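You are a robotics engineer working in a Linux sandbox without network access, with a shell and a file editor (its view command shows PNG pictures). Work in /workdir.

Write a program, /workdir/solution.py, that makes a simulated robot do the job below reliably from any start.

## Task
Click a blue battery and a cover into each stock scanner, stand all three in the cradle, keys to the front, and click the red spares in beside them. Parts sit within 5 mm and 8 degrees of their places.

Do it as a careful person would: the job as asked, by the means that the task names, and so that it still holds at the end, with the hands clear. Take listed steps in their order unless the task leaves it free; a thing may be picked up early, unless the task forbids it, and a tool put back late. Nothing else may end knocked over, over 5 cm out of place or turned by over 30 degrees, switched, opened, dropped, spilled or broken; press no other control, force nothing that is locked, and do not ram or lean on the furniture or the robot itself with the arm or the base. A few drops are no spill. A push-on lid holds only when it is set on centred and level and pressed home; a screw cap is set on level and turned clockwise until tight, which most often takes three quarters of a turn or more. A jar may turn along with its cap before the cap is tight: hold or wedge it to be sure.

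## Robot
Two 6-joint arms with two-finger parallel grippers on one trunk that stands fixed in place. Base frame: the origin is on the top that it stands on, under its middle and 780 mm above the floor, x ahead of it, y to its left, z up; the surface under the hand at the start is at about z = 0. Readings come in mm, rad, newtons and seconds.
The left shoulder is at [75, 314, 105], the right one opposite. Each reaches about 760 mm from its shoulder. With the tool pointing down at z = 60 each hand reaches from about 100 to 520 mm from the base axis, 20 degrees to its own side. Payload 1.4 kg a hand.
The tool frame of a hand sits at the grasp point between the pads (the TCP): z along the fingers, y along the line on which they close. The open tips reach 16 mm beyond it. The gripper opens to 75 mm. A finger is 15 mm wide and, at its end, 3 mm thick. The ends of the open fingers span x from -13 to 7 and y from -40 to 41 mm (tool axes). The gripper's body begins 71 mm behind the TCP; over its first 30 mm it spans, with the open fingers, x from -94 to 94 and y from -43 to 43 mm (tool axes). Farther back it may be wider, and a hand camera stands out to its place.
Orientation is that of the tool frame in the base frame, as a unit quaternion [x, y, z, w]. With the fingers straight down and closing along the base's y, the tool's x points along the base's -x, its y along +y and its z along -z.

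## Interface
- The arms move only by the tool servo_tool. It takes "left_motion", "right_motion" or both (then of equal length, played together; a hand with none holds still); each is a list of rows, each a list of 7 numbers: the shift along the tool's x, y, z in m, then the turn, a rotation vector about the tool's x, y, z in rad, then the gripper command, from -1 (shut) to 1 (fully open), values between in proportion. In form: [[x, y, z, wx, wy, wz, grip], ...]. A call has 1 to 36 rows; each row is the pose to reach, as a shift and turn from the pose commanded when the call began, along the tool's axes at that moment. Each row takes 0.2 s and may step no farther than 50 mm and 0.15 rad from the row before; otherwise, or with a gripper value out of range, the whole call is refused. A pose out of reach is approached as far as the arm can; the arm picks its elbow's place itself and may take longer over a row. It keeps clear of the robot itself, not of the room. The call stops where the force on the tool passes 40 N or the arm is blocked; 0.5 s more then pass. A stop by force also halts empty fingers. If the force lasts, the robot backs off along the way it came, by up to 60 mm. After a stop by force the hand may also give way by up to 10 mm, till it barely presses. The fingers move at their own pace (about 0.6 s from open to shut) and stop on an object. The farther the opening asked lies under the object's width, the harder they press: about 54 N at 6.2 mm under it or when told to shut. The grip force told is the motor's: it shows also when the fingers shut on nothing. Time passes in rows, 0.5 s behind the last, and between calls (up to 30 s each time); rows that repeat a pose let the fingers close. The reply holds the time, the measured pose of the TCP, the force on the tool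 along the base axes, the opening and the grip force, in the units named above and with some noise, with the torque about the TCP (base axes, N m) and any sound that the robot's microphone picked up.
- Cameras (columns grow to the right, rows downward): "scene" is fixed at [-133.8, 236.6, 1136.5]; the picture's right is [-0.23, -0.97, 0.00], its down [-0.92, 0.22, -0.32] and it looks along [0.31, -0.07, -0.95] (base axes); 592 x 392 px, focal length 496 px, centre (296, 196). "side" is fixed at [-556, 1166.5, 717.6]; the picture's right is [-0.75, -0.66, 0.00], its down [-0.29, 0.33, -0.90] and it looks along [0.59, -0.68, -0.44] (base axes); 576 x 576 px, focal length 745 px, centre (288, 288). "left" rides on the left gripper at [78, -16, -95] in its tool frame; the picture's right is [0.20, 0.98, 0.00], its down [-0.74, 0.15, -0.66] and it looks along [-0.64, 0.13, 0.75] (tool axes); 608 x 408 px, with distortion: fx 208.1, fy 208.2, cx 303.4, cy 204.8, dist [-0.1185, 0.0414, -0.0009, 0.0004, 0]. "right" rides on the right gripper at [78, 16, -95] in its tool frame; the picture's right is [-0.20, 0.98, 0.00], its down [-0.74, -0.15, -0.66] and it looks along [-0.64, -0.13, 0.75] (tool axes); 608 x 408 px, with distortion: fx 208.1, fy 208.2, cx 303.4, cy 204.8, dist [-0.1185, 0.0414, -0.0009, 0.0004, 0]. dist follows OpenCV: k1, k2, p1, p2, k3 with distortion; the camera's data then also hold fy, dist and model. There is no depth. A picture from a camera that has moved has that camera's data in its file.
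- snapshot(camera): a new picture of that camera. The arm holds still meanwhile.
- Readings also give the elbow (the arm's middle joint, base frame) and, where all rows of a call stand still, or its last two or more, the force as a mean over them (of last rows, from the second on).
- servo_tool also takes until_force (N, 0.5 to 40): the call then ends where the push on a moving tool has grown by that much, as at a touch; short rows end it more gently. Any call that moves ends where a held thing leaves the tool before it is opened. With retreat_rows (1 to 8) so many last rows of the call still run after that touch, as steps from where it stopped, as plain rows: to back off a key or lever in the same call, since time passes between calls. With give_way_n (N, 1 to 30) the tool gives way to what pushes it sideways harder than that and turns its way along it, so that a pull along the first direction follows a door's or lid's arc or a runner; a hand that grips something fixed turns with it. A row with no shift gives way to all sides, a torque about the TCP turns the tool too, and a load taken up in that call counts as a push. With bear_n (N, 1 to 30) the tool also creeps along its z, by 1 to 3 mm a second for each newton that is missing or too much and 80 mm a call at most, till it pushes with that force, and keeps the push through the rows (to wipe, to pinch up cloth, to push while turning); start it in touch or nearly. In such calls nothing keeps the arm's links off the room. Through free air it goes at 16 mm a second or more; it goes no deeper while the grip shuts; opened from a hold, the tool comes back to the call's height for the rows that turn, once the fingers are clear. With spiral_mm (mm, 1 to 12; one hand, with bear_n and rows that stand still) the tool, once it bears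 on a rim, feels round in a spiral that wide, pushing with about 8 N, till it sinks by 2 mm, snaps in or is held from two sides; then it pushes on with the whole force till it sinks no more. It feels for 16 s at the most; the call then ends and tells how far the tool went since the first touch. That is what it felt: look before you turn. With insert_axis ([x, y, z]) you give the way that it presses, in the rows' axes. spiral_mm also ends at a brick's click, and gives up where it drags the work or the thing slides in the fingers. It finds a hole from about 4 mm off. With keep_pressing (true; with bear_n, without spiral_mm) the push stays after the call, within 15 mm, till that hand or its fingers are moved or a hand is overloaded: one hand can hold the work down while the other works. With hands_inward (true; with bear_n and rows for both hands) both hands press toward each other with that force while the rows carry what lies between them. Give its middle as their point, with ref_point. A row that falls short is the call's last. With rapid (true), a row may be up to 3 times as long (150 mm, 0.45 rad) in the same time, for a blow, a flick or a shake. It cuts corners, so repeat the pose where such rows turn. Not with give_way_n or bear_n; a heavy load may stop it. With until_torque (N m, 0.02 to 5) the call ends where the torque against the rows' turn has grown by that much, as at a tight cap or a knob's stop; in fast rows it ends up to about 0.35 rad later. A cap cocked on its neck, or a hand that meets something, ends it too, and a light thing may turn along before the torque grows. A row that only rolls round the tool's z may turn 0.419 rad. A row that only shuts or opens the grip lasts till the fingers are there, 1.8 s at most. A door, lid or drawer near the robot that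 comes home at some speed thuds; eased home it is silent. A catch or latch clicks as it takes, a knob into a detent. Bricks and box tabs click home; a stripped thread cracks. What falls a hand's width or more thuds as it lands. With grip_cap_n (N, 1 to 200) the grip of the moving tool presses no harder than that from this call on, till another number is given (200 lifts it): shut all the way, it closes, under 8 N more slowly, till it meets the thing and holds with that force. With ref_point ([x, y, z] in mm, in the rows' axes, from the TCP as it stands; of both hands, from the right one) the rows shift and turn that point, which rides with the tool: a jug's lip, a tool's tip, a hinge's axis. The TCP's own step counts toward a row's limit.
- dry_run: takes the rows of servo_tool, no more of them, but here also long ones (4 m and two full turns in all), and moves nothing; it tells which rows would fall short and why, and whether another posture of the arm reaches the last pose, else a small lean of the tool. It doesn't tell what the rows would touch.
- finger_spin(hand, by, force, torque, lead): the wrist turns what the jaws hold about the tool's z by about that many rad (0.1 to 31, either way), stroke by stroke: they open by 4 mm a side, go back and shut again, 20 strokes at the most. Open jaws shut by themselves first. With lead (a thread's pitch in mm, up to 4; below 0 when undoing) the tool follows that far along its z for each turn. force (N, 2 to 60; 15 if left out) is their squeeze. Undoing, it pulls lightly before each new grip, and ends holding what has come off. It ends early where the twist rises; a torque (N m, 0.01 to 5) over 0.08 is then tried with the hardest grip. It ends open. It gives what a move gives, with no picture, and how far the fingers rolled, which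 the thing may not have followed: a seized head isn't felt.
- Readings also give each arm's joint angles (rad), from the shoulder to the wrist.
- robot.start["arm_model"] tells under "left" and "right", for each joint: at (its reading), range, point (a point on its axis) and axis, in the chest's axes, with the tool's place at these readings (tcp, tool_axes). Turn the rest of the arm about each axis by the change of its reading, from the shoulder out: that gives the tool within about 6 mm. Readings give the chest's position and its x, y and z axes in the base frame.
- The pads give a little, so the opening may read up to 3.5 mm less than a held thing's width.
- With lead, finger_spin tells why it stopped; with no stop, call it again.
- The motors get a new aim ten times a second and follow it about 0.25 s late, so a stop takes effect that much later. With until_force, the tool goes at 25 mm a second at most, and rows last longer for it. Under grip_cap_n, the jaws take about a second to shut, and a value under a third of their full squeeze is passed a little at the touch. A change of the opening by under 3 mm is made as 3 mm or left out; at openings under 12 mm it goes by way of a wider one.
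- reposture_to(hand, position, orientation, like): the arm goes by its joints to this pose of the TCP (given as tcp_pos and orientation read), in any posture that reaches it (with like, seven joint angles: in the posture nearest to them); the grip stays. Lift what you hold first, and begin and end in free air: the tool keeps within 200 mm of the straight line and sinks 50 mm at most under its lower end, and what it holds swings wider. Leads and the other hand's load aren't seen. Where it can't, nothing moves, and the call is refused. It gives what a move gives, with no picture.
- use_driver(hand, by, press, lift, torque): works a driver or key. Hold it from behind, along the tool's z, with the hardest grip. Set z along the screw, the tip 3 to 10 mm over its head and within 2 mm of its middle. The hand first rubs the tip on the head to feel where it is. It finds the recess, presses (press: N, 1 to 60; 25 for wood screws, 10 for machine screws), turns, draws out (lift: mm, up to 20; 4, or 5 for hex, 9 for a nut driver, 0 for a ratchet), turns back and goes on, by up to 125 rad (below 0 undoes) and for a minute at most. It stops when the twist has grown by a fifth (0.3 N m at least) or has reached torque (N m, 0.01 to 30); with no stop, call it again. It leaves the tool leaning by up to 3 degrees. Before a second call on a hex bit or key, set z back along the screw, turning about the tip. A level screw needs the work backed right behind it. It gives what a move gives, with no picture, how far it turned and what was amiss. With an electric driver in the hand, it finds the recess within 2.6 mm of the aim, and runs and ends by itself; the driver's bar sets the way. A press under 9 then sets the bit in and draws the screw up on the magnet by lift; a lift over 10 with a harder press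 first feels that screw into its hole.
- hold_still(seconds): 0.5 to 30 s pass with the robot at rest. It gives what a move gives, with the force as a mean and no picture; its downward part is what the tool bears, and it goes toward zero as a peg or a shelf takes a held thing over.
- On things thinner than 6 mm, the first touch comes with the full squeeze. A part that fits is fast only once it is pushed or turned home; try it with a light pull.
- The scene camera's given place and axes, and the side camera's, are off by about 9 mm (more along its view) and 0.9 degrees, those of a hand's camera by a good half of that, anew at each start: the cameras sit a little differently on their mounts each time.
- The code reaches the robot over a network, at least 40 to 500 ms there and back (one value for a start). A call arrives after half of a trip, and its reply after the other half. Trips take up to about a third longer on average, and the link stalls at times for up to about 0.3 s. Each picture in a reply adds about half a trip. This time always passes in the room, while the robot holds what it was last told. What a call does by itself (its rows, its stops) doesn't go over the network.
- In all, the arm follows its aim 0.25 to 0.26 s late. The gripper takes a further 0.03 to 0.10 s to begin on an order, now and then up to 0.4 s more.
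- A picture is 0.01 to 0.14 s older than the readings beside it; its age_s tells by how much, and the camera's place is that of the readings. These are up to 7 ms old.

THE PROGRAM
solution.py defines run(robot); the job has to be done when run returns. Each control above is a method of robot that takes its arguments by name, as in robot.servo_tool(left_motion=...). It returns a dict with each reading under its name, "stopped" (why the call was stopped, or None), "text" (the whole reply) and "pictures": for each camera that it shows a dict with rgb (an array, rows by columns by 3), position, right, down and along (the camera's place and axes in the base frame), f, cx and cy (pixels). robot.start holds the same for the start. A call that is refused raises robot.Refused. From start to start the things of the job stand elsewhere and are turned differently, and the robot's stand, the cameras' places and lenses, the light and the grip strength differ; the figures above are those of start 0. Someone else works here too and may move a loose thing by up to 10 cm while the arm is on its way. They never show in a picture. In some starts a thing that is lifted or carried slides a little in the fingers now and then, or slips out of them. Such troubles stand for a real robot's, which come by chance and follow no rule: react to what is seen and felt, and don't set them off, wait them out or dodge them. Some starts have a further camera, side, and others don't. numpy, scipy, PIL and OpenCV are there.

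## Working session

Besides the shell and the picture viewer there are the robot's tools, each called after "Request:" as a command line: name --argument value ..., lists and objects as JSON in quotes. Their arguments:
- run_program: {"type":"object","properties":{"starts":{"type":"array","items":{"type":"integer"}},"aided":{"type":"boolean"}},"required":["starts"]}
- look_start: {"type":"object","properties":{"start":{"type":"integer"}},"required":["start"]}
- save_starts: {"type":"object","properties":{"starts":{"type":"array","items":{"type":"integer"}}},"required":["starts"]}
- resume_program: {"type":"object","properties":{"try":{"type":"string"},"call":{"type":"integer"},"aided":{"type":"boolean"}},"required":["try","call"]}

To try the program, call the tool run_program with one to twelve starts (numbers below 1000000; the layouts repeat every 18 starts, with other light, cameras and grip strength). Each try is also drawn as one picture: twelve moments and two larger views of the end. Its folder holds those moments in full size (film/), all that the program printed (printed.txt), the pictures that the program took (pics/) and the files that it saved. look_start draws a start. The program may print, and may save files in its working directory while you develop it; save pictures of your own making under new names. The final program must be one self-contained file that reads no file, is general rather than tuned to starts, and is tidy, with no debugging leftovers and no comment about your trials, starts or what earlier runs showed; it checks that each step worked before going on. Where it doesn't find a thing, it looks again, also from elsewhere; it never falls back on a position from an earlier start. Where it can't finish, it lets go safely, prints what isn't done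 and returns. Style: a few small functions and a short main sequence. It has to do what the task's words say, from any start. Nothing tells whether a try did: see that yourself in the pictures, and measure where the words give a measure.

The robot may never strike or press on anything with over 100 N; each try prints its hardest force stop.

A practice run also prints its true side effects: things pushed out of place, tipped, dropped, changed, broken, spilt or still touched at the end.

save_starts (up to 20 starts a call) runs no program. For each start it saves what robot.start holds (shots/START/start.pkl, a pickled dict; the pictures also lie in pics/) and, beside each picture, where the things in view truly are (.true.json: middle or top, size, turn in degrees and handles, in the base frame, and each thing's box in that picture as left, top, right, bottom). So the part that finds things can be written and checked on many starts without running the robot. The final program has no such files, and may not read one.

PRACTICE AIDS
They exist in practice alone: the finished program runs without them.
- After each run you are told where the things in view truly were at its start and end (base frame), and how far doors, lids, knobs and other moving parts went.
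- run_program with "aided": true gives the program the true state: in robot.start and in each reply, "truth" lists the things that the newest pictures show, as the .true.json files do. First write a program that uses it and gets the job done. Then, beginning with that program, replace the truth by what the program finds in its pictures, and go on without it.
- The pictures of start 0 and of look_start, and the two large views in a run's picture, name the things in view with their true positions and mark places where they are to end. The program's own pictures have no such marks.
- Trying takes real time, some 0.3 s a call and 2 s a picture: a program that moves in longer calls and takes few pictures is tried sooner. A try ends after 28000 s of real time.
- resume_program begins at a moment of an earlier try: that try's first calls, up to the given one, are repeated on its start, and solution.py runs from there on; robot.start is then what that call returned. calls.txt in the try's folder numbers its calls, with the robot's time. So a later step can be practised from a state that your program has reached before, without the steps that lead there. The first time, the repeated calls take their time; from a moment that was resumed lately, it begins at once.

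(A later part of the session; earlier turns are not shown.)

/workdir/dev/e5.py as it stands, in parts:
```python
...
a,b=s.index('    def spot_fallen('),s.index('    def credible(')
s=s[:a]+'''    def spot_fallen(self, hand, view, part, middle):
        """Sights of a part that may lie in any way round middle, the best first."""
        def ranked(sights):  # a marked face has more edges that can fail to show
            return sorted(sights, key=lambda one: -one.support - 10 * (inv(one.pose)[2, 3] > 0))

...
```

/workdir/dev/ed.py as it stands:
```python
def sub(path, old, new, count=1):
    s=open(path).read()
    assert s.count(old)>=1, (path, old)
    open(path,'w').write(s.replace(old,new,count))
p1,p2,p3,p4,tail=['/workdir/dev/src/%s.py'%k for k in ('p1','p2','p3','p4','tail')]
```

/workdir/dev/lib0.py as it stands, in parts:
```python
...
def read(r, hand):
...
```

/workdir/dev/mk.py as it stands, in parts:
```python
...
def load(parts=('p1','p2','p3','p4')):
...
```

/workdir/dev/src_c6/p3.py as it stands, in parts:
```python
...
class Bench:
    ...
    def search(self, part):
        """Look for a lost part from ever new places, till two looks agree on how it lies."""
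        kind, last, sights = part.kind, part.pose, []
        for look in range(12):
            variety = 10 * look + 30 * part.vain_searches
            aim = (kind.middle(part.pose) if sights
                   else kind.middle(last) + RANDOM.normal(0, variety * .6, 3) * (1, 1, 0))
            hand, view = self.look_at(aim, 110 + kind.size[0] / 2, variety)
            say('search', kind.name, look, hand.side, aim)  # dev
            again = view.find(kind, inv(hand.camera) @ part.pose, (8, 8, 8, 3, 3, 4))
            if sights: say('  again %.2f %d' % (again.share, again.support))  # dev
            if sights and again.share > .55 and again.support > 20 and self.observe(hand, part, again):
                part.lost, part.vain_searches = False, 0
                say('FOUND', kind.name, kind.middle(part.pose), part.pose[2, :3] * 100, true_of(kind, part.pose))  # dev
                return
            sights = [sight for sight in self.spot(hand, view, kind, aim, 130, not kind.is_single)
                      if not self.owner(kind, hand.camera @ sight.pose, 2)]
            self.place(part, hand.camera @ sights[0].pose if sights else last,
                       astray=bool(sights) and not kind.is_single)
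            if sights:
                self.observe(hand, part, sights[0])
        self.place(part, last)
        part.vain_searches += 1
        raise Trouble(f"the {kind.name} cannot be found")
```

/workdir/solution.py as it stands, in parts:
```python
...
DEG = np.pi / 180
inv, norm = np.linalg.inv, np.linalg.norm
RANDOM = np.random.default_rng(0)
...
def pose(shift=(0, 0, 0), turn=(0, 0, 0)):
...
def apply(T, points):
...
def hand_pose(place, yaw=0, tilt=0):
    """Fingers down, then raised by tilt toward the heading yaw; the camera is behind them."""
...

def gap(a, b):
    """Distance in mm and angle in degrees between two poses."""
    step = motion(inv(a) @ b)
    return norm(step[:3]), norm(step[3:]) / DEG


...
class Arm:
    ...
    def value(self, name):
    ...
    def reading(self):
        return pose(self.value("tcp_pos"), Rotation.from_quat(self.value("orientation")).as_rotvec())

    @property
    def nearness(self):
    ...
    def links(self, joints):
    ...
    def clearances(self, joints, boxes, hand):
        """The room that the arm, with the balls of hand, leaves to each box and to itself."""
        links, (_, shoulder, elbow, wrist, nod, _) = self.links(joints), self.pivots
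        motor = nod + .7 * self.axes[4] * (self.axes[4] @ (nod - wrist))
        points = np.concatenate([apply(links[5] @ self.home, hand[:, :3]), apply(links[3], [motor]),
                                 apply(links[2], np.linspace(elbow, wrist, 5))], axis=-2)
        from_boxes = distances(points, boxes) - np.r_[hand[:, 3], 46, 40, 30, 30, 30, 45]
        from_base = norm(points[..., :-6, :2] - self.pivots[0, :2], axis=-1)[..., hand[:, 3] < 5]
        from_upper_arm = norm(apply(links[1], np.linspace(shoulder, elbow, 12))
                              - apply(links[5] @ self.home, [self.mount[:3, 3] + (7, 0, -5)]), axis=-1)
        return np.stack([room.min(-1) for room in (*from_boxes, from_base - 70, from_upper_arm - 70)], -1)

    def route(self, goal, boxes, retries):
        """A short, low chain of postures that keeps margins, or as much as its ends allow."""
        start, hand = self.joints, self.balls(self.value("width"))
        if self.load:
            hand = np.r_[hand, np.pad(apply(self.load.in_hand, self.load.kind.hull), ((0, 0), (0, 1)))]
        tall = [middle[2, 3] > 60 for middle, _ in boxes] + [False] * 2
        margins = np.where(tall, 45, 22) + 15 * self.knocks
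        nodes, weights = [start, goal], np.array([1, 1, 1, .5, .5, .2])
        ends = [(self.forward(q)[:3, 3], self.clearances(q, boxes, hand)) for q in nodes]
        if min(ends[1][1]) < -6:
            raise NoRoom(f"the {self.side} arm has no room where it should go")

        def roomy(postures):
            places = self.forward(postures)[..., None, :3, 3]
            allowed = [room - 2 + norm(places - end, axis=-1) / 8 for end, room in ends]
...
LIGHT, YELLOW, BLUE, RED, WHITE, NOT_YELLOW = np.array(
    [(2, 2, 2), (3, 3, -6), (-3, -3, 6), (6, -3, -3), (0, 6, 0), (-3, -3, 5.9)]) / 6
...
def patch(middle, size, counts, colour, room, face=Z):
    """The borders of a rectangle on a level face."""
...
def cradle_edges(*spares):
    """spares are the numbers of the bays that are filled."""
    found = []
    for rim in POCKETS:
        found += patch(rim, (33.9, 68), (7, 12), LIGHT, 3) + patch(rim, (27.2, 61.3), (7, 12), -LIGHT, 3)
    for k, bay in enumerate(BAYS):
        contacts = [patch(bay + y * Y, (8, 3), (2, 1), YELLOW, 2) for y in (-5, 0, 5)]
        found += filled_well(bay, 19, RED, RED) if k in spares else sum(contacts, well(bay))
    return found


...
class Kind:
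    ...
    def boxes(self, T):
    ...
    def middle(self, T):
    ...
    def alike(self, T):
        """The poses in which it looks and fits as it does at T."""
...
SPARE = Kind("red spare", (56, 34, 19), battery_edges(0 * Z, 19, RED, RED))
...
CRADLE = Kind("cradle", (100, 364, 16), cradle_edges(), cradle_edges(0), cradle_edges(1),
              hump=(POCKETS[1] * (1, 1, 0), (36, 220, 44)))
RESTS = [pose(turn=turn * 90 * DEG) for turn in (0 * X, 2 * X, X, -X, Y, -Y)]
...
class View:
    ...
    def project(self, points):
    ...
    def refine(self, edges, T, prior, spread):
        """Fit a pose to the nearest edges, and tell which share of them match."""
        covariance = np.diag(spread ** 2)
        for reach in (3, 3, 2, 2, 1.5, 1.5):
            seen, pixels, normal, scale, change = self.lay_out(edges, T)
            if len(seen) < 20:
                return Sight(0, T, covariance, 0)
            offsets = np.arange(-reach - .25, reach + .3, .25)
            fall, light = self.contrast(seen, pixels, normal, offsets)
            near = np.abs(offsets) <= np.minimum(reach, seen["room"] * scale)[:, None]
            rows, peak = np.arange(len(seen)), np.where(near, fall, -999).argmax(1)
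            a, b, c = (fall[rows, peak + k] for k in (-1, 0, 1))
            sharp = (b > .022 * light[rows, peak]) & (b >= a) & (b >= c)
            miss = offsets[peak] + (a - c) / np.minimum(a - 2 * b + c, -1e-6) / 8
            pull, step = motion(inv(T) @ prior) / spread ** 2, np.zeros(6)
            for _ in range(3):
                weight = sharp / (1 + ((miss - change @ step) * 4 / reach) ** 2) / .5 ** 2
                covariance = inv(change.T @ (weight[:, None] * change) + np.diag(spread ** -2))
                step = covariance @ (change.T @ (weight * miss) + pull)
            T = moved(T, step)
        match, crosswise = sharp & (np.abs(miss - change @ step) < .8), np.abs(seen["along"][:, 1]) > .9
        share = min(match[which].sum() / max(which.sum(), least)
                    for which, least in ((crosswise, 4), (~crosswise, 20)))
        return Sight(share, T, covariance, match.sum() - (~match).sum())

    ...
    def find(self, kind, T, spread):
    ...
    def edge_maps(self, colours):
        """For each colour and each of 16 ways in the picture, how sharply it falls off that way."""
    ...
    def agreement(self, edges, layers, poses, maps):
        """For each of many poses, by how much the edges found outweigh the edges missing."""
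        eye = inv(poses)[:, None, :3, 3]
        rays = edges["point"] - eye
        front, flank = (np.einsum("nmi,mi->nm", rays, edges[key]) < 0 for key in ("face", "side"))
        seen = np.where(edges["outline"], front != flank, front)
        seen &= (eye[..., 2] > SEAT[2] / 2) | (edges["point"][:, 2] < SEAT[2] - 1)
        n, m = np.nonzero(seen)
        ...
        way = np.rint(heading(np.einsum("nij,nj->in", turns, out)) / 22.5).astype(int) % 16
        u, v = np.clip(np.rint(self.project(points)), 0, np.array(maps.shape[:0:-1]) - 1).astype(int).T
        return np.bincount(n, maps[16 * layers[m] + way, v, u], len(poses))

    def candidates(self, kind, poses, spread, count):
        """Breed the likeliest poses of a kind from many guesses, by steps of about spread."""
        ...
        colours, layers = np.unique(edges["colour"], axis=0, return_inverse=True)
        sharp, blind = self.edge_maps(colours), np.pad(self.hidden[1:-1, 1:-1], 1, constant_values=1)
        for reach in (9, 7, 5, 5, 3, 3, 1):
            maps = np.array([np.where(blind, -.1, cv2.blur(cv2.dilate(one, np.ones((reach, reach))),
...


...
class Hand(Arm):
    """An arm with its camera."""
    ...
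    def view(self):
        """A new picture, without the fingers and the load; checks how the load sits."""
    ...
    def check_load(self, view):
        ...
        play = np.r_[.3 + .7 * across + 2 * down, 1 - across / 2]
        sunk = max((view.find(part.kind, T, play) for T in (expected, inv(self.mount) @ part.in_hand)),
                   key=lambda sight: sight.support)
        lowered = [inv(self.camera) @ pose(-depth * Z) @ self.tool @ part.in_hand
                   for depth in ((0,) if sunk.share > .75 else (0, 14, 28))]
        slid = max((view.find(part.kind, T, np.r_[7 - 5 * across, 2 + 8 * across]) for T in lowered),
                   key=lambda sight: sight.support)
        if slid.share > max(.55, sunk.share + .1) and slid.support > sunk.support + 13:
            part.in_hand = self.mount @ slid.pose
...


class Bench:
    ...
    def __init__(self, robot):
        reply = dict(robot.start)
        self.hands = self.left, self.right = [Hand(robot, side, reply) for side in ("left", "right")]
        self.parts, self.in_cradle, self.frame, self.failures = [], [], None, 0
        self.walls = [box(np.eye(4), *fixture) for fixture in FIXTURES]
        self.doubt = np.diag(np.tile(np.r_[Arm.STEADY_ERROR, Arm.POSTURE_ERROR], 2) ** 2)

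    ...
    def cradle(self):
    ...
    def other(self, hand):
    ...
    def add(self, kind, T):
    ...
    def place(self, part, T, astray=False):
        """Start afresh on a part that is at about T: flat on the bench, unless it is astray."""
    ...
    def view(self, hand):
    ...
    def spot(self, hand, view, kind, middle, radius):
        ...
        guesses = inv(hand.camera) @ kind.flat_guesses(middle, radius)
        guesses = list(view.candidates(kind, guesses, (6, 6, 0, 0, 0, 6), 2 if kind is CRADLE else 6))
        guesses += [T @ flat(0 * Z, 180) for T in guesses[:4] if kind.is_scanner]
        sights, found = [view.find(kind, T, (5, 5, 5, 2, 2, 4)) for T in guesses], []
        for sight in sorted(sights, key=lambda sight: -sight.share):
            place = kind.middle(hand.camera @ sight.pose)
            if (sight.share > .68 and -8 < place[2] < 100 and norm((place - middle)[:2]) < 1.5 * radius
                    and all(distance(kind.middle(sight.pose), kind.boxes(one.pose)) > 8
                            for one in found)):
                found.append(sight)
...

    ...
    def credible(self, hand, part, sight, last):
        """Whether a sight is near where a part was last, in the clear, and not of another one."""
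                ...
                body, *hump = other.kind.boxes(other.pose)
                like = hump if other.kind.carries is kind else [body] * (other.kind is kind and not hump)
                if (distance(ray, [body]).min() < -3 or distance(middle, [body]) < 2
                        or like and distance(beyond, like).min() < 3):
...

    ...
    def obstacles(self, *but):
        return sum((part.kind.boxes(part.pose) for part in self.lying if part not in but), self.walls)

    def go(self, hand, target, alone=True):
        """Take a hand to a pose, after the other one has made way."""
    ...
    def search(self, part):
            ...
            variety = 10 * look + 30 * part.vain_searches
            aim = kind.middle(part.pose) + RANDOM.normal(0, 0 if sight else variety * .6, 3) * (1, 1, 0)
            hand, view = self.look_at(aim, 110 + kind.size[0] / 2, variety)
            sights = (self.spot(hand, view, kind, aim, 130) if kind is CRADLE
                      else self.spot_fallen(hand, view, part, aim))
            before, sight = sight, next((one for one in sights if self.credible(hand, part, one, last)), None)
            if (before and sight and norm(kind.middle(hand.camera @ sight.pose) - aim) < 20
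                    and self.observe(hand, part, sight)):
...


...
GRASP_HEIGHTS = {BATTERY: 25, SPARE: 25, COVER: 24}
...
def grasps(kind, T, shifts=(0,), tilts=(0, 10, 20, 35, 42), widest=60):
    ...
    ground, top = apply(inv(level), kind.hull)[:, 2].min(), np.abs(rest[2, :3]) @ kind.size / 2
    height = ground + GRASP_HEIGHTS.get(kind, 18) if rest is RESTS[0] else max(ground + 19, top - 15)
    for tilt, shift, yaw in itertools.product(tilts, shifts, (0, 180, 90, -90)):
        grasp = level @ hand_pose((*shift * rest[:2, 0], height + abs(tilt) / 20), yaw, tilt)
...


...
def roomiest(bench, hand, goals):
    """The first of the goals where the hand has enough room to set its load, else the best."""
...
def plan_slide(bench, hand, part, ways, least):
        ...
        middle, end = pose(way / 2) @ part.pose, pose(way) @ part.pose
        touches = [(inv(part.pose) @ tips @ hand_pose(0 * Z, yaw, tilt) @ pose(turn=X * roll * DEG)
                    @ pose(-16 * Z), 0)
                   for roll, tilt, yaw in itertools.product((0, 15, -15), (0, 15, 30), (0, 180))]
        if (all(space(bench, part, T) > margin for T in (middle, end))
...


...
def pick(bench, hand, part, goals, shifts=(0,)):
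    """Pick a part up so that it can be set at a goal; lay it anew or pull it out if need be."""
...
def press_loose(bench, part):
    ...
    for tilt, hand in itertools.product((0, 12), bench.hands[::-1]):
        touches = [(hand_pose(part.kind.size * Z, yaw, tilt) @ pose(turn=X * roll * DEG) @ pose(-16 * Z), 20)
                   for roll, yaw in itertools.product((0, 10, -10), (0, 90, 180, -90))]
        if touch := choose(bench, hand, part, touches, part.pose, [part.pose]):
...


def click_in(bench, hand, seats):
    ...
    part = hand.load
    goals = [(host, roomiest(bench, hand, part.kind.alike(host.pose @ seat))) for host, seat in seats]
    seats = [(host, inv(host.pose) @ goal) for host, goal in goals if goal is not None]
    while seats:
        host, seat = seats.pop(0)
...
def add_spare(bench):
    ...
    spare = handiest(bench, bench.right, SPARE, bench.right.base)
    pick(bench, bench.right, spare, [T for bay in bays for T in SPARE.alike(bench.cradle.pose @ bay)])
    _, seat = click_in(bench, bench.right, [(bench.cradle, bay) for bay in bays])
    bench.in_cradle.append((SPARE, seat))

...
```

```bash
cd /workdir/dev; export PYTHONPATH=.:$PYTHONPATH OMP_NUM_THREADS=1; cp ../solution.py /tmp/before.py; cat > /tmp/e.py <<'EOF'
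from ed import *
sub(p1,'''        return pose(self.value("tcp_pos"), Rotation.from_quat(self.value("orientation")).as_rotvec())
''','''        return pose(self.value("tcp_pos"),
                    Rotation.from_quat(self.value("orientation")).as_rotvec())
''')
sub(p1,'''                              - apply(links[5] @ self.home, [self.mount[:3, 3] + (7, 0, -5)]), axis=-1)
        return np.stack([room.min(-1) for room in (*from_boxes, from_base - 70, from_upper_arm - 70)], -1)
''','''                              - apply(links[5] @ self.home, [self.mount[:3, 3] + (7, 0, -5)]),
                              axis=-1)
        return np.stack([room.min(-1)
                         for room in (*from_boxes, from_base - 70, from_upper_arm - 70)], -1)
''')
sub(p1,'''            hand = np.r_[hand, np.pad(apply(self.load.in_hand, self.load.kind.hull), ((0, 0), (0, 1)))]
''','''            hand = np.r_[hand,
                         np.pad(apply(self.load.in_hand, self.load.kind.hull), ((0, 0), (0, 1)))]
''')
sub(p2,'''        found += patch(rim, (33.9, 68), (7, 12), LIGHT, 3) + patch(rim, (27.2, 61.3), (7, 12), -LIGHT, 3)
''','''        found += (patch(rim, (33.9, 68), (7, 12), LIGHT, 3)
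                  + patch(rim, (27.2, 61.3), (7, 12), -LIGHT, 3))
''')
sub(p2,'''        u, v = np.clip(np.rint(self.project(points)), 0, np.array(maps.shape[:0:-1]) - 1).astype(int).T
''','''        u, v = np.clip(np.rint(self.project(points)),
                       0, np.array(maps.shape[:0:-1]) - 1).astype(int).T
''')
sub(p3,'''        sunk = max((view.find(part.kind, T, play) for T in (expected, inv(self.mount) @ part.in_hand)),
''','''        sunk = max((view.find(part.kind, T, play)
                    for T in (expected, inv(self.mount) @ part.in_hand)),
''')
sub(p3,'''        slid = max((view.find(part.kind, T, np.r_[7 - 5 * across, 2 + 8 * across]) for T in lowered),
                   key=lambda sight: sight.support)
''','''        slid = max((view.find(part.kind, T, np.r_[7 - 5 * across, 2 + 8 * across])
                    for T in lowered), key=lambda sight: sight.support)
''')
sub(p3,'''        self.hands = self.left, self.right = [Hand(robot, side, reply) for side in ("left", "right")]
''','''        self.hands = self.left, self.right = [Hand(robot, side, reply)
                                              for side in ("left", "right")]
''')
sub(p3,'''        guesses = list(view.candidates(kind, guesses, (6, 6, 0, 0, 0, 6), 2 if kind is CRADLE else 6))
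''','''        guesses = list(view.candidates(kind, guesses, (6, 6, 0, 0, 0, 6),
                                       2 if kind is CRADLE else 6))
''')
sub(p3,'''            if (sight.share > .68 and -8 < place[2] < 100 and norm((place - middle)[:2]) < 1.5 * radius
''','''            if (sight.share > .68 and -8 < place[2] < 100
                    and norm((place - middle)[:2]) < 1.5 * radius
''')
sub(p3,'''                like = hump if other.kind.carries is kind else [body] * (other.kind is kind and not hump)
''','''                like = (hump if other.kind.carries is kind
                        else [body] * (other.kind is kind and not hump))
''')
sub(p3,'''        return sum((part.kind.boxes(part.pose) for part in self.lying if part not in but), self.walls)
''','''        return sum((part.kind.boxes(part.pose) for part in self.lying if part not in but),
                   self.walls)
''')
sub(p3,'''            aim = kind.middle(part.pose) + RANDOM.normal(0, 0 if sight else variety * .6, 3) * (1, 1, 0)
''','''            aim = (kind.middle(part.pose)
                   + RANDOM.normal(0, 0 if sight else variety * .6, 3) * (1, 1, 0))
''')
sub(p4,'''    height = ground + GRASP_HEIGHTS.get(kind, 18) if rest is RESTS[0] else max(ground + 19, top - 15)
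''','''    height = (ground + GRASP_HEIGHTS.get(kind, 18) if rest is RESTS[0]
              else max(ground + 19, top - 15))
''')
sub(p4,'''    goals = [(host, roomiest(bench, hand, part.kind.alike(host.pose @ seat))) for host, seat in seats]
''','''    goals = [(host, roomiest(bench, hand, part.kind.alike(host.pose @ seat)))
             for host, seat in seats]
''')
sub(p4,'''    pick(bench, bench.right, spare, [T for bay in bays for T in SPARE.alike(bench.cradle.pose @ bay)])
''','''    pick(bench, bench.right, spare,
         [T for bay in bays for T in SPARE.alike(bench.cradle.pose @ bay)])
''')
EOF
python3 /tmp/e.py; python3 mk.py final; python3 - <<'EOF'
import ast
print('same tree:', ast.dump(ast.parse(open('/tmp/before.py').read()))==ast.dump(ast.parse(open('/workdir/solution.py').read())))
EOF
cat > /tmp/e.py <<'EOF'
from ed import *
sub(p2,'''        match, crosswise = sharp & (np.abs(miss - change @ step) < .8), np.abs(seen["along"][:, 1]) > .9
''','''        match = sharp & (np.abs(miss - change @ step) < .8)
        crosswise = np.abs(seen["along"][:, 1]) > .9
''')
sub(p2,'''        sharp, blind = self.edge_maps(colours), np.pad(self.hidden[1:-1, 1:-1], 1, constant_values=1)
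''','''        sharp = self.edge_maps(colours)
        blind = np.pad(self.hidden[1:-1, 1:-1], 1, constant_values=1)
''')
sub(p3,'''            before, sight = sight, next((one for one in sights if self.credible(hand, part, one, last)), None)
''','''            before = sight
            sight = next((one for one in sights if self.credible(hand, part, one, last)), None)
''')
sub(p1,'''def gap(a, b):''','''def tips_at(place, yaw, tilt, roll):
    """The pose of a hand whose fingertips are at a place."""
    return hand_pose(place, yaw, tilt) @ pose(turn=X * roll * DEG) @ pose(-16 * Z)


def gap(a, b):''')
sub(p4,'''        touches = [(inv(part.pose) @ tips @ hand_pose(0 * Z, yaw, tilt) @ pose(turn=X * roll * DEG)
                    @ pose(-16 * Z), 0)
''','''        touches = [(inv(part.pose) @ tips @ tips_at(0 * Z, yaw, tilt, roll), 0)
''')
sub(p4,'''        touches = [(hand_pose(part.kind.size * Z, yaw, tilt) @ pose(turn=X * roll * DEG) @ pose(-16 * Z), 20)
''','''        touches = [(tips_at(part.kind.size * Z, yaw, tilt, roll), 20)
''')
EOF
python3 /tmp/e.py; python3 mk.py final; cd ..; awk 'length>100{print NR": "length": "$0}' solution.py; python3 -m py_compile solution.py && echo compiles; cat > /tmp/lint.py <<'EOF'
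import ast,builtins,collections
src=open('/workdir/solution.py').read(); t=ast.parse(src)
stores=set(); loads=collections.Counter(); attrs=collections.Counter(); defs=[]
for n in ast.walk(t):
    if isinstance(n,ast.Name):
        if isinstance(n.ctx,ast.Load): loads[n.id]+=1
        else: stores.add(n.id)
    elif isinstance(n,ast.Attribute) and isinstance(n.ctx,ast.Load): attrs[n.attr]+=1
    elif isinstance(n,(ast.FunctionDef,ast.ClassDef)): stores.add(n.name); defs.append(n)
    elif isinstance(n,ast.arg): stores.add(n.arg)
    elif isinstance(n,ast.alias): stores.add((n.asname or n.name).split('.')[0])
    elif isinstance(n,ast.ExceptHandler) and n.name: stores.add(n.name)
print('undefined',[k for k in loads if k not in stores and not hasattr(builtins,k)])
print('unused',[k for k in stores if not loads[k] and not attrs[k] and not k.startswith('_')])
for f in defs:
    if isinstance(f,ast.FunctionDef):
        st={n.id for n in ast.walk(f) if isinstance(n,ast.Name) and not isinstance(n.ctx,ast.Load)}|{a.arg for a in f.args.args}
        ld={n.id for n in ast.walk(f) if isinstance(n,ast.Name) and isinstance(n.ctx,ast.Load)}
        if st-ld-{'_','self'}: print('unused local',f.name,st-ld-{'_','self'})
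print('longest',sorted(((f.end_lineno-f.lineno+1,f.name) for f in defs if isinstance(f,ast.FunctionDef)),reverse=True)[:6])
EOF
python3 /tmp/lint.py; grep -n "open(" solution.py; tail -32 solution.py
```

```text
same tree: True
compiles
undefined []
unused ['run']
longest [(50, 'route'), (31, 'observe'), (25, 'take'), (25, 'refine'), (25, 'hand_over'), (24, 'pick')]
        with contextlib.suppress(NoRoom):
            recover(bench, afresh=True)
        if hand.load:
            hand.shift(-hand.tool[2, 3] * Z, until_force=8)
            let_go(bench, hand)
        bench.park(hand)


def attempt(bench, step, *details):
    """Try a step till it works; false if it never does, or if the arms keep meeting things."""
    for bench.failures in range(12):
        try:
            if bench.failures:
                recover(bench, afresh=bench.failures % 2 == 0)
            step(bench, *details)
            return True
        except (Trouble, bench.left.robot.Refused) as trouble:
            print(f"{step.__name__}: {trouble}")
            if bench.left.knocks + bench.right.knocks > 3:
                break
    return False


def run(robot):
    bench = Bench(robot)
    steps = ([(explore,)] + [(lay_out, to_go) for to_go in (3, 2, 1)]
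             + [(fit, BATTERY, EMPTY, LOADED)] * 3 + [(fit, COVER, LOADED, CLOSED)] * 3
             + [(stand, pocket) for pocket in POCKETS] + [(add_spare,)] * 2)
    while steps and attempt(bench, *steps[0]):
        steps.pop(0)
    attempt(bench, clear_away)
    print("Not done: " + ", ".join(step[0].__name__ for step in steps) if steps else "All done.")
```

```bash
cd /workdir/dev; cp -r src/* src_c13/; cp ../solution.py final_c13.py; md5sum ../solution.py
```

```text
39f3ce2fa62516167b19f48b802592dc  ../solution.py
```

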